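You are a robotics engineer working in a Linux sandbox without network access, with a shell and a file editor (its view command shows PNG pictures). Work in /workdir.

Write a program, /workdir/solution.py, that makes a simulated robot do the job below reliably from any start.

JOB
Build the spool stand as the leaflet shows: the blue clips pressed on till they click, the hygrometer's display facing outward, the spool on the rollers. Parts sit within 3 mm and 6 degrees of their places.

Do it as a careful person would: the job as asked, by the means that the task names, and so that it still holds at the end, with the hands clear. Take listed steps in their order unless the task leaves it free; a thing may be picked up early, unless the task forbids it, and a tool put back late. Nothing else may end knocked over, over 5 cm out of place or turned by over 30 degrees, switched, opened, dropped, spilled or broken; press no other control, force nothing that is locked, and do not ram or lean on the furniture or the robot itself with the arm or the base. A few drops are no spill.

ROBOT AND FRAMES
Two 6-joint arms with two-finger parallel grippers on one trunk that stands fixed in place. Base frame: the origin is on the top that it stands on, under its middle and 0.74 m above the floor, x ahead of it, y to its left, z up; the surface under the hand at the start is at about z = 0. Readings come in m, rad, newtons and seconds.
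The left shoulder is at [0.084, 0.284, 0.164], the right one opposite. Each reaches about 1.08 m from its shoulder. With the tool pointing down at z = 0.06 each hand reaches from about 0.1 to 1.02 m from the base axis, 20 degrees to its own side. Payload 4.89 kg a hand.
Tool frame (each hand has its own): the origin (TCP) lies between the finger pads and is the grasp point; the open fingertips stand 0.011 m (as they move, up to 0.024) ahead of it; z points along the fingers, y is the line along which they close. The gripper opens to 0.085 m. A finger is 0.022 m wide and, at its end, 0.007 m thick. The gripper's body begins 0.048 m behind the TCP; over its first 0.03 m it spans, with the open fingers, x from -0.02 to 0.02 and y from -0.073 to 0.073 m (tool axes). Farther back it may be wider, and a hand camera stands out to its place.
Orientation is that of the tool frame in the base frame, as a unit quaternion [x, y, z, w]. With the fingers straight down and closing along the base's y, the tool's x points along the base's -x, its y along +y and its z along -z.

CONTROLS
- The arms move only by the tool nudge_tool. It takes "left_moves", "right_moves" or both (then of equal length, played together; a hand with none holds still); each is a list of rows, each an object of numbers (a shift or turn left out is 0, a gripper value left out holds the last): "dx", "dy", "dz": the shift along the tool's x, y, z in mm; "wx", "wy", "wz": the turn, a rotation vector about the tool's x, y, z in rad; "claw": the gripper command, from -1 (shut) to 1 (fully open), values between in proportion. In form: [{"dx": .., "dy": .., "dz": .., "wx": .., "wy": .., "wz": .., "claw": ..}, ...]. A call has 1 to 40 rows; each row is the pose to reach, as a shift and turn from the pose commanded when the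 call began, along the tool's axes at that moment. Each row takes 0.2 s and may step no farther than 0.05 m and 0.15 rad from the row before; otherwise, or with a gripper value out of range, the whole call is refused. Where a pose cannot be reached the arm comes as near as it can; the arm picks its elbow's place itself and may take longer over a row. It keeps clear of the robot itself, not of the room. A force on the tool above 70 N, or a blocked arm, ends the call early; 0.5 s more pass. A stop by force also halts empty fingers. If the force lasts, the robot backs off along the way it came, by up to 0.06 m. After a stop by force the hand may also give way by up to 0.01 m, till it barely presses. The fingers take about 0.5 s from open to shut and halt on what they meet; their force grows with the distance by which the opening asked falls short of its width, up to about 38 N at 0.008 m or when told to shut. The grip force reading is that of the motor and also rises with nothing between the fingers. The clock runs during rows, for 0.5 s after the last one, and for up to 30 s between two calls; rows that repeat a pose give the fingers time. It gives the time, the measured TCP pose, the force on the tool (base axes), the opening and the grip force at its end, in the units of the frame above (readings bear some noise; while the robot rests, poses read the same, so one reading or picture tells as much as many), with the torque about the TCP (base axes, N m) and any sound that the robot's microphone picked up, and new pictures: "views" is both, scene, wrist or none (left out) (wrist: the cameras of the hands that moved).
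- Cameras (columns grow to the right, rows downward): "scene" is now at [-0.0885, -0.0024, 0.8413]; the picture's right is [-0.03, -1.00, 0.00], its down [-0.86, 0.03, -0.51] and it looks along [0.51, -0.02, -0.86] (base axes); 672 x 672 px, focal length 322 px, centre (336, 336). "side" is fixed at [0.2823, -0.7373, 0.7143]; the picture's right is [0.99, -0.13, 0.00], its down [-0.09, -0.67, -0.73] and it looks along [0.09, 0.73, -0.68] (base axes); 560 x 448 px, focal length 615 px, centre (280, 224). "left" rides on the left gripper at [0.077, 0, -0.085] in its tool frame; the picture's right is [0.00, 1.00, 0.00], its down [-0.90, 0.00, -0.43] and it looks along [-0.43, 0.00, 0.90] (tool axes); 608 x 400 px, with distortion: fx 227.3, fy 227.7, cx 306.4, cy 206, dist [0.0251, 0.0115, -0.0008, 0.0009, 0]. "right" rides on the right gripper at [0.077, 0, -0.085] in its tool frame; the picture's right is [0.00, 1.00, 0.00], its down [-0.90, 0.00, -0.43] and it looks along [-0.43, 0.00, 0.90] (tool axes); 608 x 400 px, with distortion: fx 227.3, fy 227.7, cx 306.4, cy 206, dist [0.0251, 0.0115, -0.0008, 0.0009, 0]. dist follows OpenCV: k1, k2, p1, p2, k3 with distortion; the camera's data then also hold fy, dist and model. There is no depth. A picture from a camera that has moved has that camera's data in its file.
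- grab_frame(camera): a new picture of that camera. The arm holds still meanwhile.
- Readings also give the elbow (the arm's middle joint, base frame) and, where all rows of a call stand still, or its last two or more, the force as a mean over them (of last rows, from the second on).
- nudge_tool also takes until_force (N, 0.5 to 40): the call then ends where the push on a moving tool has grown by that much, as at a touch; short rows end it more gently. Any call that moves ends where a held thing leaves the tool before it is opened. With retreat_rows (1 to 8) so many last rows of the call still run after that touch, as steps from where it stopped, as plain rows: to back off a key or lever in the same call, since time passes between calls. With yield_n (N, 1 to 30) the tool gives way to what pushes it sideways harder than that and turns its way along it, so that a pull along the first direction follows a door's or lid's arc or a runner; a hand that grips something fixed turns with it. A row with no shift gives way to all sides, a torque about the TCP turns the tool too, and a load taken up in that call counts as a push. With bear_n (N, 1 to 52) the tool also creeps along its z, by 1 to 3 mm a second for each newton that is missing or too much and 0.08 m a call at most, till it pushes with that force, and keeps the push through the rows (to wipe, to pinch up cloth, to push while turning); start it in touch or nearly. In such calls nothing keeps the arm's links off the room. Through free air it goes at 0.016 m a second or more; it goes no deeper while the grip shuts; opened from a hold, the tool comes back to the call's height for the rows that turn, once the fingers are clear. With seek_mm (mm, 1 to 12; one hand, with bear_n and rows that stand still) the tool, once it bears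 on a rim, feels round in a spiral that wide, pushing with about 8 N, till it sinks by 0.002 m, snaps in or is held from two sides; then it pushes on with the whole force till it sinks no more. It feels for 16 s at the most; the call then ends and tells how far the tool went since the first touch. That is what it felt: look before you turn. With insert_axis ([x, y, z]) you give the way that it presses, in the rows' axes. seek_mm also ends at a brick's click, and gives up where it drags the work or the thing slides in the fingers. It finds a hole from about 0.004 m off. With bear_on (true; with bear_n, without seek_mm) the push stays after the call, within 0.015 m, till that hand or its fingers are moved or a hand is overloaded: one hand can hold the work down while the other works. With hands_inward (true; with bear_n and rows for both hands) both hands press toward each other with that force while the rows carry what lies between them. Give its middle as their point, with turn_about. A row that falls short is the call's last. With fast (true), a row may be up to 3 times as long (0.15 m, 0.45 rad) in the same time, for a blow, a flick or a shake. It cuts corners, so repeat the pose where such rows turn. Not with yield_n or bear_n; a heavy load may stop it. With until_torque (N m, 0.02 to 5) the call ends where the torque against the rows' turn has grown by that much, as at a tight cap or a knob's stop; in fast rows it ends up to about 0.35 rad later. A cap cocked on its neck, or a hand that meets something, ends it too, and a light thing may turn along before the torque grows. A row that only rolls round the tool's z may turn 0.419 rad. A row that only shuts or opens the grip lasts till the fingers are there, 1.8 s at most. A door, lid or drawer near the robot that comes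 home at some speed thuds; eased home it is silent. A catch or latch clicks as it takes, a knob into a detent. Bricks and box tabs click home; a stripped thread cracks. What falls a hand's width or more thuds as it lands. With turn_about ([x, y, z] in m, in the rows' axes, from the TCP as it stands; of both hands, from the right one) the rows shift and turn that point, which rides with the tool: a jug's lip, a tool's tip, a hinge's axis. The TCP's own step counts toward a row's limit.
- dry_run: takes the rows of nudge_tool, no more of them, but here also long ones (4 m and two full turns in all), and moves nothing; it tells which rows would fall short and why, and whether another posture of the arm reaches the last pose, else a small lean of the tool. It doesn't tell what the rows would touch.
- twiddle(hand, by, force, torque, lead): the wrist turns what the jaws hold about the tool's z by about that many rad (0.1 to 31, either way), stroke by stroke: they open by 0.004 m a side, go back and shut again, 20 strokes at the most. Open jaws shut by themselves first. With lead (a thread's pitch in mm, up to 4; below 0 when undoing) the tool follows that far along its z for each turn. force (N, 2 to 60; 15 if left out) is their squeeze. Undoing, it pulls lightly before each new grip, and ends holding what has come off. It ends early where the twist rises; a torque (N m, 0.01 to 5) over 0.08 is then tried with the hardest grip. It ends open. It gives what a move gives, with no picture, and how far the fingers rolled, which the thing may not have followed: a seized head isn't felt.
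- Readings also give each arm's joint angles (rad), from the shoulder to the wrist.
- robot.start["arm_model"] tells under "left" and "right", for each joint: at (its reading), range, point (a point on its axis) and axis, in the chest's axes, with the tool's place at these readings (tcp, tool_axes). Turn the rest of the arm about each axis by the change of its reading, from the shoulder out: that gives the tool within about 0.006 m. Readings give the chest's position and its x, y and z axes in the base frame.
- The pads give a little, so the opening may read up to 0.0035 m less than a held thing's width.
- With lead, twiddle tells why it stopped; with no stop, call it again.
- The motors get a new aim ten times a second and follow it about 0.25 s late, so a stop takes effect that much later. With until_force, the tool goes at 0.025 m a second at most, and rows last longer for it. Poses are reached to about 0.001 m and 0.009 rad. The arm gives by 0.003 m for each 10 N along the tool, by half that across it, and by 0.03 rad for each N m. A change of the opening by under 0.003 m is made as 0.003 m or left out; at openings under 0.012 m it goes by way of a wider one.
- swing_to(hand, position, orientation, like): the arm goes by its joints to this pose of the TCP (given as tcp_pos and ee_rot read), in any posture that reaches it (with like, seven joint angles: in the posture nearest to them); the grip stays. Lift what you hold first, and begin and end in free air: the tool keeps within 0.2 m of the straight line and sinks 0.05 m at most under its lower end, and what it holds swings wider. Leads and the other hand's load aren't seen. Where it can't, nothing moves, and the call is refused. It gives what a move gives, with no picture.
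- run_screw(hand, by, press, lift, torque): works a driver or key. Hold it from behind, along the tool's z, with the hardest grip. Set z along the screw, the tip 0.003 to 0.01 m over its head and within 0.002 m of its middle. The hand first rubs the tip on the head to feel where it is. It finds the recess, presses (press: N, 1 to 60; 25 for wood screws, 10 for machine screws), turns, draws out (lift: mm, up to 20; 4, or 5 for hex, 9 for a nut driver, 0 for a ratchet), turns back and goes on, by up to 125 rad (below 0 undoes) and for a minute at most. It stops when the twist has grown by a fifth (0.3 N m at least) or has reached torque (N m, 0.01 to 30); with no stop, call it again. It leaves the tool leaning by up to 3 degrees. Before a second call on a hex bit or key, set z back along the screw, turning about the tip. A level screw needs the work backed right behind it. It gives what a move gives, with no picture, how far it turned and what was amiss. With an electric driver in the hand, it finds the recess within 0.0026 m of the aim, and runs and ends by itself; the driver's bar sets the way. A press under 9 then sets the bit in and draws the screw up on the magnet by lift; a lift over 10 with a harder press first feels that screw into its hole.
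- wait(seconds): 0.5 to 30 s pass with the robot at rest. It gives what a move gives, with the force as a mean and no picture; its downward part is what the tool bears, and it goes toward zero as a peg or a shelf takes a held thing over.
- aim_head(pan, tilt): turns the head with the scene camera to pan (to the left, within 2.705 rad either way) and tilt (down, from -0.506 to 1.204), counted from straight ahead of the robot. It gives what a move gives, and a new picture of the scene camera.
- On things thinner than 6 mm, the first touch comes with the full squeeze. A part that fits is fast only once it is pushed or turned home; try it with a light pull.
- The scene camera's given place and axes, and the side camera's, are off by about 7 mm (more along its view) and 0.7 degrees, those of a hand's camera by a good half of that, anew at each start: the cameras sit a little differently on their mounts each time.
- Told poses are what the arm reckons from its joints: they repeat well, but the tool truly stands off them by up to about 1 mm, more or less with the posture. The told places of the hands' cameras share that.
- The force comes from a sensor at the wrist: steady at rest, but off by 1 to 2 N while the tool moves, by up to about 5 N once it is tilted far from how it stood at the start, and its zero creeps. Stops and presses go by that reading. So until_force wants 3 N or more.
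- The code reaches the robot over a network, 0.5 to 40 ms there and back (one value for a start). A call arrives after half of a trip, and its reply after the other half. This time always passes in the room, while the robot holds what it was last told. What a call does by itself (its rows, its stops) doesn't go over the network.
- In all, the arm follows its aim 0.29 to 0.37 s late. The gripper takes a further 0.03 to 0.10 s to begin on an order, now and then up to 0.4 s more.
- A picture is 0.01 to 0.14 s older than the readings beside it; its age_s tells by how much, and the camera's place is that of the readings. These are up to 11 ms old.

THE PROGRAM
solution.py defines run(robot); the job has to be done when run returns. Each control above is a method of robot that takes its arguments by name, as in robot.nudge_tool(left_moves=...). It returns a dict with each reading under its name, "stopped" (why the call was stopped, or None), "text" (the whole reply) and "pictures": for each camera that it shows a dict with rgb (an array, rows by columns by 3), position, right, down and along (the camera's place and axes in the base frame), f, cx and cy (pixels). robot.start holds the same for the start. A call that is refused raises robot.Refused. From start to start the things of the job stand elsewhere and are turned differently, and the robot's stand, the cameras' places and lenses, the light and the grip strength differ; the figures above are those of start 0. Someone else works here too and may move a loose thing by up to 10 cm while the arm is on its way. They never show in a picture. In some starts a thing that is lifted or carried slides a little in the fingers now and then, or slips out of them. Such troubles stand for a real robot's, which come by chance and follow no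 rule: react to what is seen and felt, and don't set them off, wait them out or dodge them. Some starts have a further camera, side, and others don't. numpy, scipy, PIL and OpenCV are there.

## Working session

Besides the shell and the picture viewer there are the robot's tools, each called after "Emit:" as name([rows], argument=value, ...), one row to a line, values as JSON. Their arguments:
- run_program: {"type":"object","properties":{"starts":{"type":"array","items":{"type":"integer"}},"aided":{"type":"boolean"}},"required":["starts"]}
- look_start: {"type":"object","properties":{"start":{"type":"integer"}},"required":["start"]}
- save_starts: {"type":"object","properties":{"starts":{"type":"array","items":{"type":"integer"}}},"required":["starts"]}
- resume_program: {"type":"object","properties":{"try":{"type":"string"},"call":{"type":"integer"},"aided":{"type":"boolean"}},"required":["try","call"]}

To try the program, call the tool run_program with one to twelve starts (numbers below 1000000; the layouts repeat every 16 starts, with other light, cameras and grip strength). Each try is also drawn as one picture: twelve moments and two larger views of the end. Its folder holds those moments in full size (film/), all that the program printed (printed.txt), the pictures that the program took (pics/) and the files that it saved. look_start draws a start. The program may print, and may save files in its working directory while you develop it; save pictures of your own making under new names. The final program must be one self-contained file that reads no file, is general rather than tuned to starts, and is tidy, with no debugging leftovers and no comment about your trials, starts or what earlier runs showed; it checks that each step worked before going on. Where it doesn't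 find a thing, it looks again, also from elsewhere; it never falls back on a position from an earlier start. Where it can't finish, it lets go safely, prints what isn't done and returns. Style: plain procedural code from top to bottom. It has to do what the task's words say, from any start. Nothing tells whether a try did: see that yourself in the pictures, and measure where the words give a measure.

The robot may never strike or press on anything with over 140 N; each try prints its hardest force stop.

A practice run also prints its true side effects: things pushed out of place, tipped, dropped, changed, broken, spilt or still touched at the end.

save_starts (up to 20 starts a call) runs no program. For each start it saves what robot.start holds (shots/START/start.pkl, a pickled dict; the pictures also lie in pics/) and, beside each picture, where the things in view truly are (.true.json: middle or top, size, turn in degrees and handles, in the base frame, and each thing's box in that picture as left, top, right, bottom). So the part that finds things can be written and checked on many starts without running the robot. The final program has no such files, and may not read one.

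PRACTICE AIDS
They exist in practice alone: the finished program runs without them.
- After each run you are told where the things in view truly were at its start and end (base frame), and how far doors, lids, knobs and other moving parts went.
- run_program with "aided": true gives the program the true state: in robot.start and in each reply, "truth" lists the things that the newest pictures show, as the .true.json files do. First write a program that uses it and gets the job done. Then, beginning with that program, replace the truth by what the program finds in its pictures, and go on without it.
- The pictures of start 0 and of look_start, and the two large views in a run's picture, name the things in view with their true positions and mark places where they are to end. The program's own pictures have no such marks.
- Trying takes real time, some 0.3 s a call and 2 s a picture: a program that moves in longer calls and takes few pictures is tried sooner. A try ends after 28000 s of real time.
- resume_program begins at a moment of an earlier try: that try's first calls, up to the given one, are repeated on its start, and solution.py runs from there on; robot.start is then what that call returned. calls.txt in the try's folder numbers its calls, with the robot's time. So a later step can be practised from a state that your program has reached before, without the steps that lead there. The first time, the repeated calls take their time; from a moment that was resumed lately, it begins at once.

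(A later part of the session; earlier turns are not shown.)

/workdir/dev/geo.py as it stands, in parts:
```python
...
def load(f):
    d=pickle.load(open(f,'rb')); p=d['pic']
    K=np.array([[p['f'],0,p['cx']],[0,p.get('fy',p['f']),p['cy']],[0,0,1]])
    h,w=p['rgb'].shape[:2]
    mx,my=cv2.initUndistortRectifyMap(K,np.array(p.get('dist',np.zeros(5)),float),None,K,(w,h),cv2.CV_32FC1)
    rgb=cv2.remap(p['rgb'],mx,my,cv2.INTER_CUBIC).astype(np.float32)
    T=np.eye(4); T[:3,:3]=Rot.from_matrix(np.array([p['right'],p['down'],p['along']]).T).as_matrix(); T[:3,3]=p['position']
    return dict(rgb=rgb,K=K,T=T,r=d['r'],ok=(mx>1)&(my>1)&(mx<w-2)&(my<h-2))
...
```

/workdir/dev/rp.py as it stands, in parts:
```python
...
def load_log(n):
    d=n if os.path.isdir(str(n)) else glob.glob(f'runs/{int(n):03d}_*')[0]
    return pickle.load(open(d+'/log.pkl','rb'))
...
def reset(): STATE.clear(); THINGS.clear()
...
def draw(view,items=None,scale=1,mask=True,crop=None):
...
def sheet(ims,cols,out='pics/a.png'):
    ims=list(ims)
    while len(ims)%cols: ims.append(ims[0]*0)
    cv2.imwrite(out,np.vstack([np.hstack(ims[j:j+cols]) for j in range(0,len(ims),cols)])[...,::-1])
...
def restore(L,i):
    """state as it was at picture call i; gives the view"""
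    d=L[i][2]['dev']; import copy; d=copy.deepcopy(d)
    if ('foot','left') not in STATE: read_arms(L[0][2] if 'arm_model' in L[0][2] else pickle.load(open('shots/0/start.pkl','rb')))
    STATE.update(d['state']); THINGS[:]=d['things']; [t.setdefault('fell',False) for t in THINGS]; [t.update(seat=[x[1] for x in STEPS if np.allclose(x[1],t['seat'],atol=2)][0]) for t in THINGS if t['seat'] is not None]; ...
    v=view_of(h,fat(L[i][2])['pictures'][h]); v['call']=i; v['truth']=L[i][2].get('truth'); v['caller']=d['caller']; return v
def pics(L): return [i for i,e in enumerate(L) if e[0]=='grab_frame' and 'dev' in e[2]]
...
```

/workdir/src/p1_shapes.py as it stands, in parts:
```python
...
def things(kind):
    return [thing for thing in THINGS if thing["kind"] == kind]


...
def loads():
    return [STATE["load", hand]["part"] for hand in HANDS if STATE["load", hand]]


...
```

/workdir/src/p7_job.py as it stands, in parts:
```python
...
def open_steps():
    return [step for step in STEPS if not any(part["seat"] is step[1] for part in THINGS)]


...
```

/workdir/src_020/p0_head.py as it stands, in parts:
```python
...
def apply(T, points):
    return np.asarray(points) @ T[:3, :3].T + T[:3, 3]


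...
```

```bash
cd /workdir && cat src/p5_look.py
```

```text
# ---------------------------------------------------------------- looking

def look(hand):
    return view_of(hand, STATE["robot"].grab_frame(camera=hand)["pictures"][hand])


def viewpoints(hand, spot, reach, earlier, side):
    """Tool poses from which the camera sees the spot freely, unlike the earlier views, the best first.

    side is the direction from which the spot is best seen, or zero.
    """
    options = []
    for heading, slant, roll, farther in itertools.product(range(0, 360, 30), (25, 40, 52), (0, -60, 60), (1, 1.3, 1.8)):
        towards = spin(Z, heading) @ spin(Y, -slant) @ DOWN @ spin(Z, roll)
        T = pose(spot) @ towards @ pose(-reach * farther * Z) @ inv(aligned(pose(CAMERA_PLACE), Z, CAMERA_AXIS))
        q = joints_for(hand, T)
        if q is not None:
            alike = sum(max(0, towards[:3, 2] @ unit(spot - camera(view)[:3, 3]) - 0.72) for view in earlier)
            effort = 0.5 * abs(q - STATE["joints", hand]).max() + abs(slant - 33) / 12 + abs(roll) / 50 + 5 * farther
            options.append((effort + 25 * alike + 12 * towards[:3, 2] @ side, T))
    for _, T in sorted(options, key=lambda option: option[0]):
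        eye = apply(T, CAMERA_PLACE)
        arms = np.vstack(arm_spheres(hand, joints_for(hand, T))[:3] + arm_spheres(OTHER[hand], STATE["joints", OTHER[hand]]))
        tall = [one for one in others() if np.linalg.norm(middle_of(one["kind"], one["pose"]) - spot) > 25 and one["kind"] != "base"]
        if (np.all(room_now(hand, T) > [22, 40, 12])
                and sphere_gap(beads(eye, spot, 20), arms) > 0
                and not any(hidden(eye, spot[None] + 5 * Z, one["kind"], one["pose"])[0] for one in tall)):
            yield T


def look_at(hand, spots, reach, side=np.zeros(3)):
    """A picture of each spot, each from another side."""
    views = []
    for spot in spots:
        choices = itertools.islice(viewpoints(hand, spot, reach, views, side), 3)
        if any(travel(hand, T) for T in choices):
            views.append(look(hand))
    return views


def hand_for(spot):
    """The hand that looks at a spot: the one with a load, else the one on its side or the one that is out already."""
    out = [hand for hand in HANDS if STATE["load", hand]]
    out = out or [hand for hand in HANDS if abs(STATE["tool", hand][1, 3]) < 600 and SIDE[hand] * spot[1] > -150]
    hand = out[0] if len(out) == 1 else "left" if spot[1] > 0 else "right"
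    take_turn(hand)
    return hand


def overview(hand, round_):
    """Pictures of the hand's half of the table from high up; each round takes them from other places."""
    take_turn(hand)
    views, s = [], SIDE[hand]
    for x, y, yaw in ((380, 400, -80), (330, 250, -130), (400, 40, 0), (430, 300, 0), (320, 150, 130)):
        T = pose((x + 25 * (round_ % 3), s * (y + 40 * (round_ % 2)), 300)) @ spin(Z, s * (yaw + 35 * (round_ % 4))) @ DOWN
        if np.all(room_now(hand, T) > 5) and travel(hand, T):
            views.append(look(hand))
    return views


def calibrate(hand, base):
    """Finds how the hand's camera is mounted from pictures of the base's pockets."""
    take_turn(hand)
    first = not any(("calibrated", one) in STATE for one in HANDS)
    spots = [apply(base["pose"], (x, 0, 16)) for x in (0, -50, 50)]
    views = look_at(hand, spots, 230) + look_at(hand, spots, 160)
    T = base["pose"]
    for reaches in ((12, 8, 5), (5, 3, 2), (2, 1.5, 1.5)):
        T = right_way_round(base, T, views)
        T = refine(base, T, views, (10, 10, 0.01, 0.01, 0.01, 5) if first else (0.5, 0.5, 0.01, 0.01, 0.01, 1), reaches, calibrate=True)
    if len(views) < 5 or min(agreement(base, T, [view]) for view in views) < GOOD_FIT:
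        STATE["mount", hand], STATE["offset", hand] = np.eye(4), np.zeros(3)
        return None
    STATE["calibrated", hand] = True
    set_pose(base, T)
    set_gap(hand, OPEN)
    return views


def find_all(wanted, views):
    """Finds things as they are laid out at the start, and takes more pictures while any is missing."""
    for round_ in range(1, 5):
        for thing in wanted:
            if thing["pose"] is None and not detect(thing, views, as_laid_out=True) and round_ > 1:
                detect(thing, views)
        missing = [thing["kind"] for thing in wanted if thing["pose"] is None]
        if not missing:
            return
        views[:] = overview("left", round_) + overview("right", round_)
    raise Trouble("could not find: " + ", ".join(missing))


def add_rests():
    """Notes the wooden board and rests, by the parts that stand on them."""
    frames, rollers = (np.mean([part["pose"][:2, 3] for part in things(kind)], axis=0) for kind in ("frame", "roller"))
    if abs(np.linalg.norm(frames - rollers) - 93) < 6:
        along = unit(np.append(frames - rollers, 0))
        add_thing("board", from_axes(np.append(rollers, 0) + 18 * along, along, Z))
    for part in things("eye") + things("spool"):
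        if floor_of(part["kind"], part["pose"]) > 2.5:
            yaw = np.degrees(np.arctan2(part["pose"][1, 0], part["pose"][0, 0]))
            add_thing(part["kind"] + " rest", resting(part["kind"] + " rest", Z, yaw, part["pose"][:2, 3]))


def survey():
    """Finds everything on the table and calibrates both hand cameras on the way."""
    views = overview("left", 0) + overview("right", 0)
    find_all([add_thing(kind) for kind in ("leaflet", "spool", "base")], views)
    base = things("base")[0]
    for hand in ("right", "left"):
        for round_ in range(1, 4):
            if calibrate(hand, base):
                break
            lose(base)
            views[:] = overview("left", round_) + overview("right", round_)
            find_all([base], views)
        require(("calibrated", hand) in STATE, f"the {hand} camera could not be calibrated on the base")
    for thing in things("leaflet") + things("spool"):
        set_pose(thing, best_pose(thing, views, [thing["pose"]])[0])
    find_all([add_thing(kind) for kind, _, _ in STEPS[:-1]], views)
    add_rests()


def search(thing):
    """Finds a thing that is not where it was: first around that place, then all over the table."""
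    kind, spot = KINDS[thing["kind"]], np.append(thing["last"][:2], 20)
    for round_ in range(5):
        if round_ < 2:
            views = look_at(hand_for(spot), [spot] * 4, 200 + 80 * round_ + kind["radius"])
        else:
            views = overview("left", round_) + overview("right", round_)
        if detect(thing, views):
            return
    raise Trouble(f"the {thing['kind']} cannot be found")


def close_views(name, T, count):
    """Pictures of a thing at T from near by and from several sides; of a display, from the front."""
    spot, reach = middle_of(name, T), 150 + KINDS[name]["radius"] / 2
    side = -T[:3, 1] * [1, 1, 0] * KINDS[name].get("display", 0)
    hand = hand_for(spot)
    views = look_at(hand, [spot] * count, reach, side)
    if len(views) < 2 and not loads():
        take_turn(OTHER[hand])
        views += look_at(OTHER[hand], [spot] * 2, reach, side)
    require(views, f"no camera gets a view of the {name}")
    return views


def inspect(thing):
    """Looks closely at a thing from two sides, notes its pose and gives the pictures."""
    name = thing["kind"]
    for attempt in range(3):
        if thing["pose"] is None:
            search(thing)
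        T, spot = thing["pose"], middle_of(name, thing["pose"])
        views = close_views(name, T, 2 + attempt)
        votes = [evidence(view, thing) for view in views]
        T, score = best_pose(thing, views, [T] + rough_poses(thing, views, votes, spot, [up_of(T)], [floor_of(name, T)]))
        if score < SURE_FIT:
            T, score = best_pose(thing, views, [T] + rough_poses(thing, views, votes, spot, KINDS[name]["ups"], floors_at(thing, spot)))
        if score > GOOD_FIT:
            set_pose(thing, T)
            return views
        lose(thing)
    raise Trouble(f"the {name} cannot be made out")


def is_gone(thing, views):
    """Whether the pictures show the thing's place without the thing."""
    faces, T = KINDS[thing["kind"]]["faces"], thing["pose"]
    showing = [view for view in views if len(face_pixels(view, thing, T, faces)) > 0.15 * len(faces)]
    return bool(showing) and agreement(thing, refine(thing, T, showing, (2, 2, 1, 0.01, 0.01, 3), (5, 3, 2)), showing) < 0.25


def check_around(spot, views):
    """Finds again any loose thing near the spot that the pictures show to be gone."""
    for thing in others(*loads()):
        loose = KINDS[thing["kind"]]["colour"] and thing["kind"] != "leaflet" and thing["seat"] is None
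        if loose and gap_to(thing["kind"], thing["pose"], np.array([[*spot, 200]])) < 0 and is_gone(thing, views):
            inspect(thing)
```

```bash
cd /workdir && cat > /tmp/v.py <<'E'
exec(open('/workdir/dev/rp.py').read())
import warnings; warnings.simplefilter('ignore')
L=load_log('runs/023_start19'); ims=[]
reset(); restore(L,pics(L)[0])
for i in [p for p in pics(L) if 294<p<326]:
    v=restore(L,i); print(i,v['caller'])
    c=[t for t in things('clip') if t['pose'] is not None]
    if i<303: spot=np.array([181,133,6.])
    else: spot=apply(things('base')[0]['pose']@open_steps()[0][1],(0,0,0))
    if i==308: spot=loads()[0]['pose'][:3,3]
    ims.append(draw(v,[(t,t['pose']) for t in c],scale=4 if i<315 else 1.5,mask=False,crop=(spot,330)))
sheet(ims,4)
E
python3 /tmp/v.py; grep -v "   best" runs/023_start19/dev.txt | awk '$1>313 && $1<400' | cut -c1-150 | head -20
```

```text
297 look_at
300 pick
302 pick
308 line_up
314 do_step
317 look_at
320 look_at
323 overview
314   seated clip False 0.0 
314 TROUBLE the clip is not seen in its place 0.0
370 inspect clip [274.7 -48.3   5.8 100.6  -0.   90. ] 
370 plan clip None
370 detour ('right', 0, 7, 22, '[178.2  18.2   5.8 135.    0.   90. ]')
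373   refit clip [274.8 -48.3   5.8 100.5  -0.   90. ] 0.9 
375   refit clip [275.2 -48.3   5.8 100.5  -0.   90. ] 0.92 
377   picked gap 22.0
381   lower 3.5 0.0 [0.1 0.4]
389 inspect clip [177.8  18.1   5.8 134.6   0.   90. ] 
389 plan clip ('right', 0, 66, 22, 45)
393   refit clip [178.1  18.4   5.8 135.    0.   90. ] 0.83 
395   refit clip [178.5  18.7   5.8 135.1  -0.   90. ] 0.8 
397   picked gap 22.0
```

View /workdir/pics/a.png

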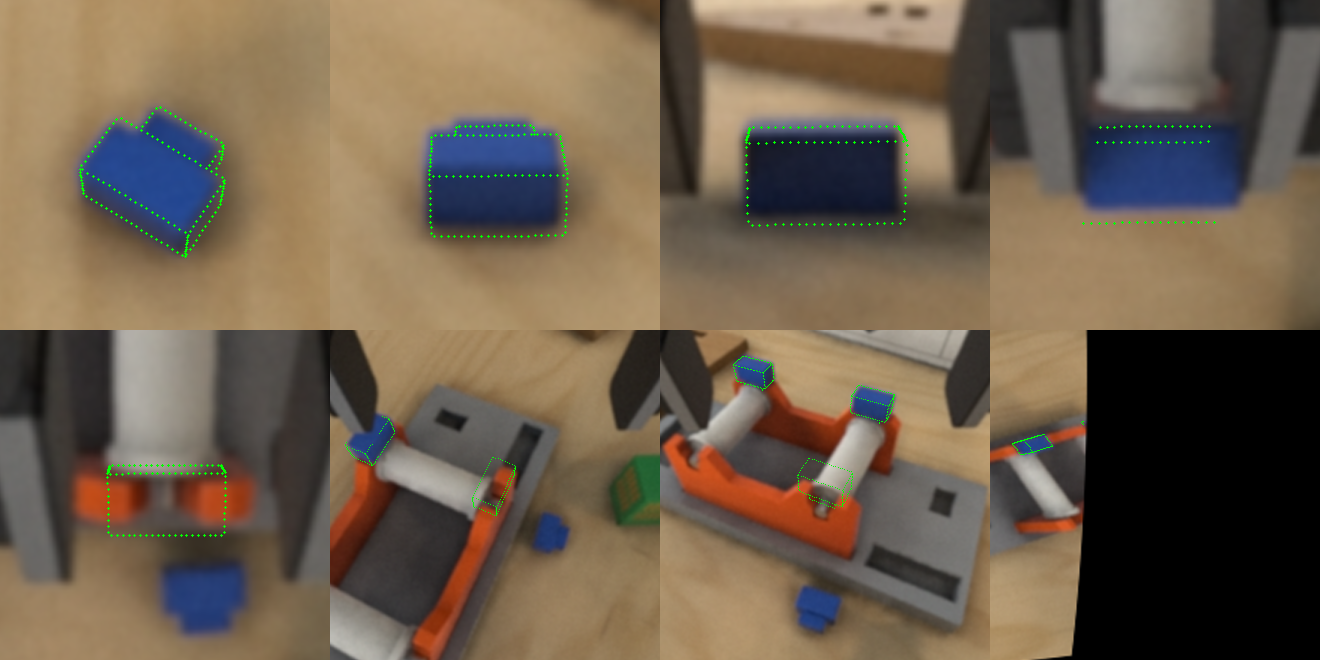

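```bash
cd /workdir && cat src/p4_vision.py
```

```text
# ---------------------------------------------------------------- pictures

def view_of(hand, picture):
    """A hand camera's picture without distortion, with its colours as compared with the wood of the table."""
    lens = np.array([[picture["f"], 0, picture["cx"]], [0, picture["fy"], picture["cy"]], [0, 0, 1]])
    height, width = picture["rgb"].shape[:2]
    across, down = cv2.initUndistortRectifyMap(lens, np.array(picture["dist"], float), None, lens, (width, height), cv2.CV_32FC1)
    rgb = cv2.remap(picture["rgb"].astype(np.float32), across, down, cv2.INTER_CUBIC).clip(0, 255)
    turn = Rotation.from_matrix(np.column_stack([picture["right"], picture["down"], picture["along"]])).as_rotvec()
    view = {"hand": hand, "told": pose(1000 * np.array(picture["position"]), turn), "focal": lens.diagonal()[:2], "centre": lens[:2, 2],
            "rgb": cv2.GaussianBlur(rgb, (0, 0), 0.5), "free": (across > 1) & (down > 1) & (across < width - 2) & (down < height - 2)}
    view["free"] &= ~finger_mask(view)
    arms = arm_spheres(hand, STATE["joints", hand])[:3] + arm_spheres(OTHER[hand], STATE["joints", OTHER[hand]])
    view["robot"] = np.vstack([POLE] + arms)[::2] + [0, 0, 0, 8]
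    view["loads"] = [(part, part["pose"]) for part in loads()]
    red, green, blue = np.log(cv2.GaussianBlur(rgb, (0, 0), 0.8) + 4).transpose(2, 0, 1)
    tones = np.dstack([red - green, blue - green, (red + green + blue) / 3])
    if ("wood", hand) not in STATE:
        table = pixels(view, np.mgrid[100:500:8, -500:500:8, 0:1].reshape(3, -1).T)
        STATE["wood", hand] = np.median(sample(tones, table[sample(scene_mask(view), table) > 0.99]), axis=0)
    view["tones"] = tones - STATE["wood", hand].astype(np.float32)
    return view


def camera(view):
    return pose(STATE["offset", view["hand"]]) @ view["told"] @ STATE["mount", view["hand"]]


def pixels(view, points):
    local = apply(inv(camera(view)), points)
    return local[..., :2] / np.maximum(local[..., 2:], 1) * view["focal"] + view["centre"]


def sample(image, spots):
    """The image's values at these pixels, zero outside it."""
    flat = np.clip(spots.reshape(-1, 2), -9, 9999).astype(np.float32)
    padded = np.pad(flat, ((0, 256 - len(flat) % 256), (0, 0))).reshape(-1, 256, 2)
    values = cv2.remap(np.asarray(image, np.float32), padded, None, cv2.INTER_LINEAR)
    return values.reshape(-1, *image.shape[2:])[:len(flat)].reshape(spots.shape[:-1] + image.shape[2:])


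def in_sight(view, spots):
    return sample(view["free"], spots) > 0.99


def outline_mask(view, clouds, grow):
    """The pixels that the convex hulls of these point clouds cover."""
    mask = np.zeros(view["free"].shape, np.uint8)
    for cloud in clouds:
        ahead = apply(inv(camera(view)), cloud)[:, 2]
        if ahead.max() > 20:
            a, b = cloud[ahead > 10, None], cloud[None, ahead <= 10]
            share = (ahead[ahead > 10, None] - 10) / (ahead[ahead > 10, None] - ahead[None, ahead <= 10])
            seen = np.vstack([a[:, 0], (a + share[..., None] * (b - a)).reshape(-1, 3)])
            cv2.fillConvexPoly(mask, cv2.convexHull(pixels(view, seen).round().astype(np.int32)), 1)
    return cv2.dilate(mask, np.ones((2 * grow + 1,) * 2, np.uint8)) > 0


def thing_mask(view, thing, grow):
    return outline_mask(view, [apply(thing["pose"], piece["corners"]) for piece in KINDS[thing["kind"]]["pieces"]], grow)


def finger_mask(view):
    """The pixels that show the hand's own fingers."""
    hand = view["hand"]
    half, tip = STATE["gap", hand] / 2, tip_depth(STATE["gap", hand])
    boxes = [[((-38, 38), (-45, 45), (-100, -70))], [((-20, 20), (-20, 20), (-100, -50))],
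             [((-11, 11), (half, half + 7), (tip - 38, tip))],
             [((-8, 8), (half, half + 11), (tip - 8, tip - 7)), ((-14, 14), (half + 2, half + 33), (tip - 50, tip - 44))],
             [((-20, 20), (half + 1, half + 32), (tip - 56, tip - 46)), ((-20, 20), (6, 72), (-90, -70))]]
    clouds = [np.array([corner for box in group for corner in itertools.product(*box)]) for group in boxes]
    clouds = [apply(STATE["tool", hand], cloud * [1, s, 1]) for cloud in clouds for s in (1, -1)]
    return outline_mask(view, clouds, 2 if ("calibrated", hand) in STATE else 7)


def scene_mask(view):
    """The pixels that show neither the robot nor what it holds."""
    if "scene" not in view:
        ball = unit(np.array([way for way in itertools.product((-1, 0, 1), repeat=3) if any(way)]))
        clouds = [sphere[:3] + ball * sphere[3] for sphere in view["robot"]]
        clouds += [apply(T, KINDS[part["kind"]]["corners"]) for part, T in view["loads"]]
        view["scene"] = view["free"] & ~outline_mask(view, clouds, 5)
    return view["scene"]


def colour_map(view, colour):
    """How well each pixel has this colour, from 0 to 1."""
    if colour not in view:
        red, blue, light = view["tones"].transpose(2, 0, 1)
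        pale = np.minimum(0.3 * blue - 0.45 * red - 0.075, 0.3 - 0.5 * np.hypot(red + 0.15, blue - 0.27))
        margin = {"blue": np.minimum(blue - 0.5, -0.3 - red) * 2,
                  "orange": np.minimum(red - 0.33, 0.1 - blue) * 3,
                  "green": np.minimum(-0.22 - red, -0.5 * red - 0.15 - blue) * 3,
                  "yellow": np.minimum(-0.38 - blue, 0.3 - abs(red)) * 3,
                  "black": np.minimum(-0.62 - light, 2 * pale + 0.2) * 2,
                  "display": np.minimum((light + 0.62) * 4, (-0.04 - red) * 10),
                  "grey": np.minimum(pale * 8, light + 1.2),
                  "white": np.minimum(pale * 8 + np.clip(light, 0, 1), (light + 0.45) * 2),
                  "spool": np.maximum(np.minimum(pale * 8, (light + 0.45) * 2), np.minimum(blue - 0.5, red + 0.15) * 3)}[colour]
        view[colour] = np.clip(margin + 0.5, 0, 1)
    return view[colour]


def hidden(eye, points, kind, T):
    """Which of the points a thing at T hides from the eye."""
    eye, rays = apply(inv(T), eye), apply(inv(T), points) - apply(inv(T), eye)
    lengths = np.linalg.norm(rays, axis=1)
    to_middle = KINDS[kind]["middle"] - eye
    near = np.flatnonzero(np.linalg.norm(np.cross(rays, to_middle), axis=1) < KINDS[kind]["radius"] * lengths)
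    result = np.zeros(len(points), bool)
    for piece in KINDS[kind]["pieces"] if len(near) else ():
        slope = rays[near] @ piece["planes"][:, :3].T + 1e-9
        meets = -(depth_in(piece, eye) + 0.05) / slope
        enters, leaves = np.where(slope < 0, meets, 0).max(1), np.where(slope > 0, meets, 9).min(1)
        result[near] |= (enters < leaves) & (enters < 1 - 0.4 / lengths[near])
    return result


def visible(view, thing, T, points):
    """Which of these points of a thing at T the picture shows."""
    eye = camera(view)[:3, 3]
    rays, centres = points - eye, view["robot"][:, :3] - eye
    along = np.clip(unit(rays) @ centres.T, 0, np.linalg.norm(rays, axis=1)[:, None])
    misses = np.sum(centres ** 2, 1) - 2 * along * (unit(rays) @ centres.T) + along ** 2 > view["robot"][:, 3] ** 2
    shown = in_sight(view, pixels(view, points)) & misses.all(1)
    solids = [(other, other["pose"]) for other in blockers(thing)] + [(part, T @ part["seat"]) for part in riders(thing)]
    for solid, U in [(thing, T)] + solids + [load for load in view["loads"] if load[0] is not thing]:
        shown[shown] = ~hidden(eye, points[shown], solid["kind"], U)
    return shown


def blockers(thing):
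    return [other for other in others(thing, *loads(), *riders(thing)) if other["kind"] != "leaflet"]


def face_pixels(view, thing, T, rows, facing=0.25):
    """The pixels of those of a thing's face samples that the picture shows, and not too much aslant."""
    points, normals = apply(T, rows[:, 0]), rows[:, 1] @ T[:3, :3].T
    points = points[np.sum(unit(camera(view)[:3, 3] - points) * normals, 1) > facing]
    return pixels(view, points[visible(view, thing, T, points)])


# ---------------------------------------------------------------- fitting shapes to pictures

def find_edges(view, thing, T, reach):
    """Looks across each edge of a thing at T for the edge in the picture.

    Gives the edges' points, their normals in the picture, how far off they were found, the weight of
    each find and whether it belongs to the outline. A long reach goes by the thing's colour alone.
    """
    kind = KINDS[thing["kind"]]
    point, way, first, second = (kind["edges"] @ T[:3, :3].T).transpose(1, 0, 2)
    point = point + T[:3, 3]
    sight = camera(view)[:3, 3] - point
    a, b, bend = np.sum(sight * first, 1) > 0, np.sum(sight * second, 1) > 0, np.sum(first * second, 1)
    outline = (a != b) | (a & (bend > 0.9999))
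    use = a != b if reach > 3 else outline | (a & b & (bend < 0.8))
    use[use] = visible(view, thing, T, point[use])
    point, spot = point[use], pixels(view, point[use])
    along = unit(pixels(view, point + 0.1 * way[use]) - spot)
    normal = along[:, ::-1] * [1, -1]
    outward = pixels(view, point + 0.1 * (first + second)[use]) - spot
    normal *= np.where(np.sum(normal * outward, 1) < 0, -1, 1)[:, None]
    offsets = np.arange(-reach - 1, reach + 1.01, 0.25)
    image = 60 * colour_map(view, kind["colour"])[..., None].repeat(3, 2) if reach > 3 else view["rgb"]
    lines = spot[:, None] + offsets[:, None] * normal[:, None]
    profile = np.mean([sample(image, lines + side * along[:, None]) for side in (-1, 0, 1)], axis=0)
    change = profile[:, :-4] - profile[:, 4:]
    slope = np.maximum(change[..., 0], 0) if reach > 3 else np.linalg.norm(change, axis=2)
    slope *= in_sight(view, lines[:, 2:-2])
    left, here, right, offsets = slope[:, :-2], slope[:, 1:-1], slope[:, 2:], offsets[3:-3]
    peaks = here * ((here >= left) & (here >= right) & (left > 0) & (right > 0))
    best = np.arange(len(point)), np.argmax(peaks * np.exp(-0.5 * (offsets / reach) ** 2), axis=1)
    shift = offsets[best[1]] + 0.125 * np.clip((left - right)[best] / np.minimum((left - 2 * here + right)[best], -1e-6), -1, 1)
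    return point, normal, shift, np.clip((peaks[best] - 4) / 14, 0, 1), outline[use]


def edge_equations(view, thing, T, reach, pivot):
    """Each edge's offset in pixels, its weight, and its change with the thing's pose and the hand's calibration."""
    point, normal, shift, weight, _ = find_edges(view, thing, T, reach)
    C = camera(view)
    local = apply(inv(C), point)
    normal = normal * view["focal"]
    pull = np.column_stack([normal, -np.sum(normal * local[:, :2], 1) / local[:, 2]]) / local[:, 2:]
    world = pull @ C[:3, :3].T
    axes = pivot[:3, :3]
    slopes = np.hstack([world @ axes, np.cross(point - pivot[:3, 3], world) @ axes, -pull, -np.cross(local, pull), -world])
    return shift, weight, slopes


def refine(thing, T, views, freedom, reaches=(3, 2, 1.5), axes=np.eye(3), calibrate=False):
    """Moves T till the thing's edges lie on those of the pictures.

    freedom is how far it may be off along and about the axes, in mm and degrees. With calibrate, the
    mount of the views' camera and the offset of its hand's readings are fitted too.
    """
    spread = np.array([*freedom, *([4, 4, 4, 0.6, 0.6, 0.6, 1.5, 1.5, 1.5] if calibrate else [1e-5] * 9)], float)
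    spread[[3, 4, 5, 9, 10, 11]] *= np.pi / 180
    total = np.zeros(15)
    for reach in reaches:
        pivot = pose(middle_of(thing["kind"], T))
        pivot[:3, :3] = axes
        shift, weight, slopes = (np.concatenate(part) for part in zip(*[edge_equations(view, thing, T, reach, pivot) for view in views]))
        step, slopes = np.zeros(15), slopes * spread
        for scale in (1, 0.5, 0.3, 0.25, 0.25):
            trust = weight / (1 + ((shift - slopes @ step) / (scale * reach)) ** 2) * (0.3 if reach <= 3 else 0.1)
            step = np.linalg.solve(slopes.T @ (slopes * trust[:, None]) + np.eye(15), slopes.T @ (trust * shift) - total)
        total += step
        step = step * spread
        T = pivot @ pose(step[:3], step[3:6]) @ inv(pivot) @ T
        if calibrate:
            hand = views[0]["hand"]
            STATE["mount", hand] = STATE["mount", hand] @ pose(step[6:9], step[9:12])
            STATE["offset", hand] = STATE["offset", hand] + step[12:]
    return T


def agreement(thing, T, views, upright=0):
    """How well the pictures bear out a thing at T, from 0 to 1, by its colour and by its outline.

    upright is the extra weight of edges that tell how high in the picture the thing is.
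    """
    kind = KINDS[thing["kind"]]
    colours, found, wanted = [], 0, 3
    facing = 0.5 if kind["colour"] == "black" else 0.25  # Seen aslant, black faces mirror their surroundings.
    for view in views:
        colours += list(sample(colour_map(view, kind["colour"]), face_pixels(view, thing, T, kind["faces"], facing)))
        calibrated = ("calibrated", view["hand"]) in STATE
        point, normal, shift, weight, outline = find_edges(view, thing, T, 3 if calibrated else 8)
        slack = np.hypot(1, 0.85 * view["focal"][0] / np.linalg.norm(point - camera(view)[:3, 3], axis=1)) if calibrated else 6
        share = outline * (1 + upright * normal[:, 1] ** 2)
        found, wanted = found + share @ (np.minimum(2 * weight, 1) * np.exp(-(shift / slack) ** 2)), wanted + share.sum()
    return min(1, sum(colours) / (len(colours) + 3) / 0.7) * found / wanted


def panel_votes(thing, T, view):
    """For each visible point of the panels of a thing at T, from -1 to 1, whether it looks like a panel."""
    kind = KINDS[thing["kind"]]
    patches = face_pixels(view, thing, T, kind["patches"], 0.3)
    if kind.get("display"):
        return 2 * sample(colour_map(view, "display"), patches) - 1
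    red = kind["shade"] * np.log(view["rgb"][..., 0] + 4)
    body = sample(red, face_pixels(view, thing, T, kind["faces"]))
    return np.clip((sample(red, patches) - np.percentile(body, 35)) / 0.3 - 1, -1, 1) if len(body) > 10 else np.zeros(0)


def right_way_round(thing, T, views):
    """Of the poses that share T's outline, the one whose panels lie where the pictures show them."""
    kind = KINDS[thing["kind"]]
    if not len(kind["patches"]):
        return T
    choices = [T] + [T @ spin_about(kind["middle"], axis, 180) for axis in (Z, Y, X)]
    choices = [U for U in choices if thing["fell"] or U[2, 2] > -0.5]
    return max(choices, key=lambda U: sum(panel_votes(thing, U, view).sum() for view in views) + 6 * (U is T))


def levelled(thing, T, views, reaches):
    """Fits the pose of a thing that lies flat, on the table or on something else."""
    name = thing["kind"]
    T = aligned(T, up_of(T), Z, KINDS[name]["middle"])
    on_table = floor_of(name, T) < 2.5
    T = raised(T, -floor_of(name, T)) if on_table else T
    return refine(thing, T, views, (8, 8, 0.05 if on_table else 3, 0.01, 0.01, 10), reaches)


def settle(thing, T, views):
    """Fits a rough pose to the pictures. Gives the poses that may be right, each with its likelihood."""
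    name = thing["kind"]
    if KINDS[name].get("flat"):
        T = refine(thing, T, views, (15, 15, 0.01, 0.01, 0.01, 15), (8, 5, 3, 2, 1.5))
        return [(refine(thing, right_way_round(thing, T, views), views, (5, 5, 0.01, 0.01, 0.01, 5)), 1)]
    U = top_up(name, refine(thing, T, views, (15, 15, 8, 10, 10, 15), (8, 5, 3, 2)))
    U = top_up(name, refine(thing, U, views, (5, 5, 5, 8, 8, 8), (3, 2)))
    poses = [(levelled(thing, U, views, (3, 2, 1.5)), 1), (levelled(thing, T, views, (3, 3, 3, 2, 1.5)), 0.97)]
    if U[2, :3] @ up_of(U) < np.cos(np.radians(3 + 130 / KINDS[name]["radius"])):
        outline = moved(U, skin_spheres(name))
        poses += [(U, 0.9)] if any(gap_to(other["kind"], other["pose"], outline) < 2 for other in others(thing)) else []
    return [(right_way_round(thing, U, views), likelihood) for U, likelihood in poses]


def evidence(view, thing):
    """For each pixel, 1 where it speaks for the thing, -1 where against, and 0 where it cannot tell."""
    colour = KINDS[thing["kind"]]["colour"]
    votes = (2 * colour_map(view, colour) - 1) * scene_mask(view)
    if colour == "black":
        votes[(votes < 0) & ((view["tones"][..., 2] < -0.3) | (colour_map(view, "display") > 0.9))] *= 0.3
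    pale = ("white", "grey", "black", "spool")
    for other in others(thing, *loads()):
        kind = KINDS[other["kind"]]
        alike = kind["colour"] == colour or other["kind"] in ("leaflet", "spool") or (kind["colour"] in pale and colour in pale)
        if kind["colour"] and (other["kind"], colour) not in (("base", "black"), ("base", "white")):
            votes[thing_mask(view, other, 2) & (alike | (votes < 0) & (other["kind"] != "base"))] = 0
    return votes


def occupancy(views, votes, points):
    """How much the pictures together speak for each point being filled by the thing."""
    total, count = 0, 0.7
    for view, image in zip(views, votes):
        values = sample(image, pixels(view, points))
        total, count = total + values, count + abs(values)
    return total / count


def rough_poses(thing, views, votes, spot, ups, floors):
    """For each up and floor, the few resting poses near a spot that fill the thing's colour best."""
    name = thing["kind"]
    kind, grain = KINDS[name], KINDS[name]["grain"]
    point, _, first, second = kind["edges"][np.sum(kind["edges"][:, 2] * kind["edges"][:, 3], 1) < 0.8].transpose(1, 0, 2)
    chosen = np.linspace(0, len(point) - 1, 90).astype(int)
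    inner, outer = (point - 0.6 * grain * (first + second))[chosen], (point + 1.2 * grain * (first + second))[chosen]
    half = int(kind["radius"] / grain) + 15
    top = max(floors) + max(abs(up) @ (kind["high"] - kind["low"]) for up in ups)
    cells = np.mgrid[-half:half + 1, -half:half + 1, -5:int(top / grain) + 5].transpose(1, 2, 3, 0)
    origin = np.array([spot[0], spot[1], 0])
    volume = occupancy(views, votes, origin + grain * cells).ravel()
    strides = np.array([cells.shape[1] * cells.shape[2], cells.shape[2], 1])
    shifts = np.array(list(itertools.product(range(-12, 13), range(-12, 13), [0])))
    starts = ((shifts - cells[0, 0, 0]) @ strides)[:, None]
    ranked = []
    for up, floor in itertools.product(ups, floors):
        found, best = [], []
        for yaw in range(0, 360, 10 if kind["radius"] < 50 else 6):
            T = resting(name, up, yaw, np.zeros(2), floor)
            score = [volume[starts + (apply(T, cloud) / grain).round().astype(int) @ strides].mean(1) for cloud in (inner, outer)]
            score = score[0] - 0.6 * score[1]
            found.append((score.max(), pose(origin + grain * shifts[score.argmax()]) @ T))
        for score, T in sorted(found, key=lambda entry: -entry[0]):
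            if (len(best) < 3 and all(unlike(name, T, U) > 2.5 * grain for _, U in best)
                    and all(unlike(name, T, U) > grain for _, U in ranked)):
                best.append((score, T))
        ranked += best
    most = max(score for score, _ in ranked)
    return [T for score, T in ranked if score >= most - 0.45]


def unlike(kind, A, B):
    """How far the outlines of a thing at A and at B lie apart."""
    a, b = apply(A, KINDS[kind]["corners"]), apply(B, KINDS[kind]["corners"])
    return np.linalg.norm(a[:, None] - b, axis=2).min(1).max()


def possible(thing, T):
    """1 if a thing at T would be clear of the table, the robot's feet and the other things, else 0.4."""
    solid = np.vstack([[*middle_of(thing["kind"], T), 5], moved(T, skin_spheres(thing["kind"]))])
    feet = np.vstack([POLE] + [arm_spheres(hand, STATE["joints", hand])[0] for hand in HANDS])
    clear = all(gap_to(other["kind"], other["pose"], solid) > -3.4 for other in others(thing, *riders(thing)) if KINDS[other["kind"]]["colour"])
    return 1 if clear and floor_of(thing["kind"], T) > -4 and sphere_gap(solid[:1], feet) > 0 else 0.4


def best_pose(thing, views, guesses):
    """Settles each guess and gives the best pose with its agreement."""
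    fits = [(U, likelihood * possible(thing, U) * agreement(thing, U, views)) for T in guesses for U, likelihood in settle(thing, T, views)]
    return max(fits, key=lambda fit: fit[1])


def likely_spots(thing, views, votes, heights):
    """The middles of the patches over the table where the pictures agree on the thing's colour, best first."""
    grain = max(3, KINDS[thing["kind"]]["grain"])
    cells = np.mgrid[-60:WALL:grain, -650:650:grain, 0:1].transpose(1, 2, 3, 0)[:, :, 0]
    heat = np.max([cv2.GaussianBlur(occupancy(views, votes, cells + Z * height), (0, 0), 0.8) for height in heights], axis=0)
    count, labels = cv2.connectedComponents((heat > 0.15).astype(np.uint8))
    patches = sorted((labels == i for i in range(1, count)), key=lambda patch: -(heat[patch] ** 3).sum())
    return [np.average(cells[patch], axis=0, weights=heat[patch]) for patch in patches[:5]]


def floors_at(thing, spot):
    """The heights at which a thing near the spot may rest: on the table, in a slot or on another thing."""
    column = beads(np.append(spot[:2], 0), np.append(spot[:2], 80), KINDS[thing["kind"]]["radius"] / 2)
    under = [other for other in blockers(thing) if gap_to(other["kind"], other["pose"], column) < 0]
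    tops = [apply(other["pose"], KINDS[other["kind"]]["corners"])[:, 2].max() for other in under]
    return {0, *[2 * round(top / 2) for top in tops], *[KINDS[thing["kind"]].get("stands", 6) for _ in under]}


def detect(thing, views, as_laid_out=False):
    """Searches the pictures for the thing, in any resting pose or as at the start, and notes its pose if it is there."""
    kind = KINDS[thing["kind"]]
    as_laid_out = as_laid_out or kind.get("flat")
    ups, floors = (kind["ups"][:1], [kind.get("stands", 0)]) if as_laid_out else (kind["ups"], [0, 18, 60])
    votes = [evidence(view, thing) for view in views]
    heights = {floor + abs(up) @ (kind["high"] - kind["low"]) / 2 for up in ups for floor in floors}
    found = []
    for spot in likely_spots(thing, views, votes, heights):
        showing = [i for i, view in enumerate(views) if in_sight(view, pixels(view, spot))]
        showing = sorted(showing, key=lambda i: np.linalg.norm(camera(views[i])[:3, 3] - spot))[:5]
        if len(showing) > 1 and all(score < SURE_FIT for _, score in found):
            near = [views[i] for i in showing]
            guesses = rough_poses(thing, near, [votes[i] for i in showing], spot, ups, floors if as_laid_out else floors_at(thing, spot))
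            found.append(best_pose(thing, near, guesses))
    T, score = max(found, key=lambda entry: entry[1], default=(None, 0))
    if score > GOOD_FIT:
        set_pose(thing, T)
    return score > GOOD_FIT
```

```bash
cd /workdir && grep -v "   best" runs/023_start19/dev.txt | grep -v "lower\|felt\|pressed\|REPLY\|gone" | awk '$1<315' | cut -c1-130; sed -n 1,191p src/p1_shapes.py | grep -n -i "clip" | cut -c1-220
```

```text
60 calib right True [ 1.89 -3.57  2.17] [0.46 0.25 0.01] [ 0.04 -0.14 -0.86] [341.1   9.2  -0.  -85.3   0.    0. ]
83 calib left True [ 4.48  2.56 -2.95] [0.27 0.28 0.45] [-0.77  0.75  1.83] [341.2   9.1  -0.  -85.5   0.    0. ]
121 inspect frame [417.3 254.7   6.  -90.2   0.   -0. ] 
121 plan frame ('left', 0, 1, 8, 0)
124   refit frame [417.3 254.8   6.  -90.2   0.   -0. ] 0.87 
126   refit frame [417.4 255.2   6.1 -90.3   0.   -0. ] 0.89 
128   picked gap 8.0
131   in hand [-0.3  0.8  0. ] [0.  0.  0.2] 0.93 
131   refit base [341.1   9.2  -0.  -85.4   0.    0. ] 0.86 
136   seated frame True 0.91 
142 inspect frame [463.3 255.1   6.  -90.1   0.   -0. ] 
142 plan frame ('left', 0, 1, 8, 0)
145   refit frame [463.3 255.1   6.  -90.1   0.   -0. ] 0.9 
147   refit frame [463.4 255.    6.2 -90.3   0.   -0. ] 0.85 
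149   picked gap 8.0
152   in hand [-0.1  0.8  0.1] [0.  0.1 0.1] 0.94 
152   refit base [341.4   9.3  -0.  -85.4   0.    0. ] 0.76 
157   seated frame True 0.92 
163 inspect roller [347.4 214.   26.2  90.   -0.   -0. ] 
163 plan roller ('left', 0, 6, 20.5, 0)
167   refit roller [347.3 214.1  26.2  90.   -0.   -0. ] 0.78 
169   refit roller [347.2 214.1  26.2  90.   -0.   -0. ] 0.77 
171   picked gap 19.6
174   in hand [-0.1 -0.2  0. ] [ 0.  0. -0.] 0.9 
174   refit base [341.2   9.3  -0.  -85.5   0.    0. ] 0.86 
179   seated roller True 0.81 
185 inspect roller [347.4 293.6  26.4 -90.2  -0.   -0. ] 
185 plan roller ('left', 0, 6, 20.5, 0)
189   refit roller [347.3 293.7  26.3 -90.1  -0.    0. ] 0.78 
191   refit roller [347.3 293.8  26.3 -90.   -0.    0. ] 0.83 
193   picked gap 19.6
196   in hand [ 0.  -0.3  0. ] [-0.  0. -0.] 0.93 
196   refit base [341.3   9.4  -0.  -85.5   0.    0. ] 0.85 
201   seated roller True 0.83 
207 inspect clip [470.6  52.6   5.8   6.8   0.   90. ] 
207 plan clip ('left', 0, 69, 22, 45)
212   refit clip [470.5  52.8   5.8   6.8   0.   90. ] 0.49 
214   refit clip [470.   53.4   5.8   6.7   0.   90. ] 0.72 
216   picked gap 22.0
220   in hand [ 0.2 -0.1  0.1] [-0.  0. -0.] 0.47 
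220   refit base [341.8   9.    0.  -85.4   0.    0. ] 0.73 
236   seated clip True 0.82 
252 inspect clip [251.1  60.4   5.8 -81.4  -0.   90. ] 
252 plan clip ('left', 0, 69, 22, 38)
255   refit clip [251.5  60.5   5.8 -81.4  -0.   90. ] 0.75 
257   refit clip [251.6  60.5   5.8 -81.2  -0.   90. ] 0.81 
259   picked gap 22.0
263   in hand [-0.4 -0.1 -0.2] [ 0.   0.1 -0. ] 0.7 
263   refit base [342.8  10.3   0.  -85.3   0.    0. ] 0.74 
282   seated clip True 0.81 
297 inspect clip [181.5 133.3   5.8 -31.9  -0.   90. ] 
297 plan clip ('left', 0, 66, 22, 45)
300   refit clip [181.2 133.5   5.8 -32.   -0.   90. ] 0.55 
302   refit clip [182.1 135.6   5.8 -32.4   0.   90. ] 0.54 
304   picked gap 22.0
308   in hand [-2.1 -0.  -0.4] [-0.  0.  0.] 0.7 
308   refit base [341.7   9.6   0.  -84.9   0.    0. ] 0.69 
314   seated clip False 0.0 
314 TROUBLE the clip is not seen in its place 0.0
113:    "clip": shape([block(21.8, 11.5, 0, 11.8), block(13.8, 7, -6.6, 0)], "blue", 1.5, ups=(Y, Z, X, -Z, -Y, -X),
131:         + [("clip", pose((x, y, 60)), 6.6) for y in (34, -34) for x in (40, -40)]
```

```bash
cd /workdir && cat > /tmp/p.py <<'E'
import glob,re,pickle,numpy as np
for d in sorted(glob.glob('runs/02[013]_*')):
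    try: T=open(d+'/dev.txt').read().splitlines()
    except: continue
    L=pickle.load(open(d+'/log.pkl','rb'))
    off={}; out={'left':[],'right':[]}
    for l in T:
        m=re.match(r'(\d+) calib (\w+) True \[(.*?)\] \[(.*?)\] \[(.*?)\]',l)
        if m: off[m[2]]=(np.array(m[3].split(),float),np.array(m[5].split(),float))
        m=re.match(r'(\d+)   lower 4 (-?[\d.]+)',l)
        if m:
            h='left' if 'left_moves' in L[int(m[1])][1] else 'right'; out[h].append(float(m[2]))
    for h in out:
        if out[h]: print(d[5:],h,'mount',off[h][0],'off',off[h][1],'p-off',(np.array(out[h])-off[h][1][2]).round(1))
E
python3 /tmp/p.py
```

```text
020_start10 left mount [ 4.31 -2.74 -2.47] off [-0.65  0.42  0.01] p-off [0.7 1.  0.9 0.9]
020_start11 left mount [-1.32 -2.14  3.15] off [ 0.08  0.4  -0.68] p-off [0.9 0.8 0.7]
020_start11 right mount [-1.24  1.19  1.06] off [-0.01 -0.01 -0.01] p-off [0.7]
020_start6 left mount [-3.62 -5.23  1.25] off [ 0.97 -0.58  0.8 ] p-off [ 0.  -0.2 -0.2  0. ]
020_start7 left mount [1.49 0.45 0.76] off [-1.34 -0.07  0.02] p-off [1.  1.  0.8 0.8]
020_start8 left mount [3.44 0.67 4.25] off [ 0.94 -1.17 -0.88] p-off [0.4 0.3 0.5 0.3]
020_start9 left mount [-0.22  1.26 -0.24] off [-0.31 -0.59  0.23] p-off [0.3 0.5 0.2]
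020_start9 right mount [ 1.37 -1.13  8.62] off [-0.01  0.07 -1.03] p-off [0.3]
021_start12 left mount [-3.32 -3.39  8.06] off [1.03 0.65 0.56] p-off [ 0.1 -0.1  0. ]
021_start12 right mount [2.86 1.3  2.33] off [ 0.01 -0.09 -0.17] p-off [0.8]
021_start13 left mount [2.9  0.04 4.15] off [ 0.99  0.04 -0.44] p-off [0.8]
021_start13 right mount [2.34 1.55 4.71] off [-0.    0.05 -0.26] p-off [0.8]
021_start14 left mount [1.96 1.73 2.68] off [-0.15  0.65 -0.22] p-off [0.7 0.7 0.7 0.7]
021_start15 left mount [ 1.34  3.38 -5.37] off [0.36 0.76 0.83] p-off [27.1]
021_start22 left mount [-2.26  6.86 -5.31] off [-0.64 -0.05 -1.66] p-off [1.1 1.1 0.9 1.1]
021_start24 left mount [-2.33 -3.23 -3.74] off [ 0.28 -0.3   0.16] p-off [0.7 0.7 0.5 0.7]
023_start16 left mount [-1.47 -0.81  2.51] off [ 1.91 -0.49 -0.53] p-off [0.5 0.5 0.6 0.3]
023_start17 left mount [-3.1   0.42 -2.43] off [-0.64  0.41  0.29] p-off [0.9 1.1 0.9 0.8]
023_start18 left mount [ 0.17  2.75 -2.29] off [-1.1  -0.27  0.4 ] p-off [0.6 0.7]
023_start18 right mount [-0.2   0.47 -2.24] off [-0.01  0.01 -1.96] p-off [1.3 1.3]
023_start19 left mount [ 4.48  2.56 -2.95] off [-0.77  0.75  1.83] p-off [0.7 0.6 0.7]
023_start19 right mount [ 1.89 -3.57  2.17] off [ 0.04 -0.14 -0.86] p-off [0.8]
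023_start29 left mount [ 0.3  -0.37 -3.63] off [-0.71  0.61  0.46] p-off [0.8]
023_start29 right mount [ 2.79 -1.98  6.9 ] off [ 0.04 -0.02 -0.86] p-off [0.3]
023_start31 left mount [-0.85  3.37 -0.32] off [ 0.5  -0.99 -1.34] p-off [0.6 0.7 0.6 0.6]
```

```bash
cd /workdir && cat > /tmp/p.py <<'E'
import glob,re,pickle,numpy as np
for d in sorted(glob.glob('runs/02[013]_*')):
    try: T=open(d+'/dev.txt').read().splitlines()
    except: continue
    L=pickle.load(open(d+'/log.pkl','rb'))
    off={}; out=[]; kind=None; last=None
    for l in T:
        m=re.match(r'(\d+) calib (\w+) True \[(.*?)\] \[(.*?)\] \[(.*?)\]',l)
        if m: off[m[2]]=np.array(m[5].split(),float)
        m=re.match(r'(\d+) plan (\w+)',l)
        if m: kind=m[2]
        m=re.match(r'(\d+)   lower 3.5 (-?[\d.]+)',l)
        if m: last=('left' if 'left_moves' in L[int(m[1])][1] else 'right', float(m[2]))
        if '  felt' in l or 'has slid' in l: out.append(f"{kind[:3]}{last[0][0]} {last[1]:.1f}/{last[1]-off[last[0]][2]:.1f}")
    print(d[5:],{h[0]:float(o[2]) for h,o in off.items()},' '.join(out))
E
python3 /tmp/p.py
```

```text
020_start10 {'r': -0.67, 'l': 0.01} 
020_start11 {'r': -0.01, 'l': -0.68} 
020_start6 {'r': -0.06, 'l': 0.8} 
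020_start7 {'r': 0.33, 'l': 0.02} 
020_start8 {'r': -0.02, 'l': -0.88} 
020_start9 {'r': -1.03, 'l': 0.23} 
021_start12 {'r': -0.17, 'l': 0.56} fral 10.6/10.0 fral 10.5/9.9 clil 7.0/6.4 clil 6.7/6.1 podr 9.4/9.6
021_start13 {'r': -0.26, 'l': -0.44} fral 10.1/10.5
021_start14 {'r': -0.25, 'l': -0.22} fral 10.1/10.3 fral 10.0/10.2 clil 7.2/7.4 clil 7.1/7.3 eyer 10.1/10.3
021_start15 {'r': -0.07, 'l': 0.83} fral 21.7/20.9 fral 9.4/8.6 fral 9.4/8.6 fral 9.8/9.0
021_start22 {'r': 0.16, 'l': -1.66} clil 5.4/7.1 clil 5.5/7.2 clil 5.6/7.3 clil 5.5/7.2 eyer 9.7/9.5
021_start24 {'r': 0.19, 'l': 0.16} fral 10.2/10.0
023_start16 {'r': -1.59, 'l': -0.53} clil 8.5/9.0 clil 7.7/8.2 clil 6.3/6.8
023_start17 {'r': -0.33, 'l': 0.29} fral 9.9/9.6 clil 6.9/6.6 podr 9.7/10.0 hygr 15.7/16.0
023_start18 {'r': -1.96, 'l': 0.4} clil 8.3/7.9 clil 8.1/7.7 clil 7.9/7.5 hygr 9.9/11.9 eyer 10.4/12.4
023_start19 {'r': -0.86, 'l': 1.83} clil 8.1/6.3 clil 7.9/6.1 clir 7.0/7.9 clil 7.2/5.4 podl 9.5/7.7 hygr 9.7/10.6 eyer 10.0/10.9
023_start29 {'r': -0.86, 'l': 0.46} fral 9.7/9.2 fral 9.5/9.0 fral 12.2/11.7 clil 7.0/6.5
023_start31 {'r': 0.8, 'l': -1.34} podl 9.5/10.8
```

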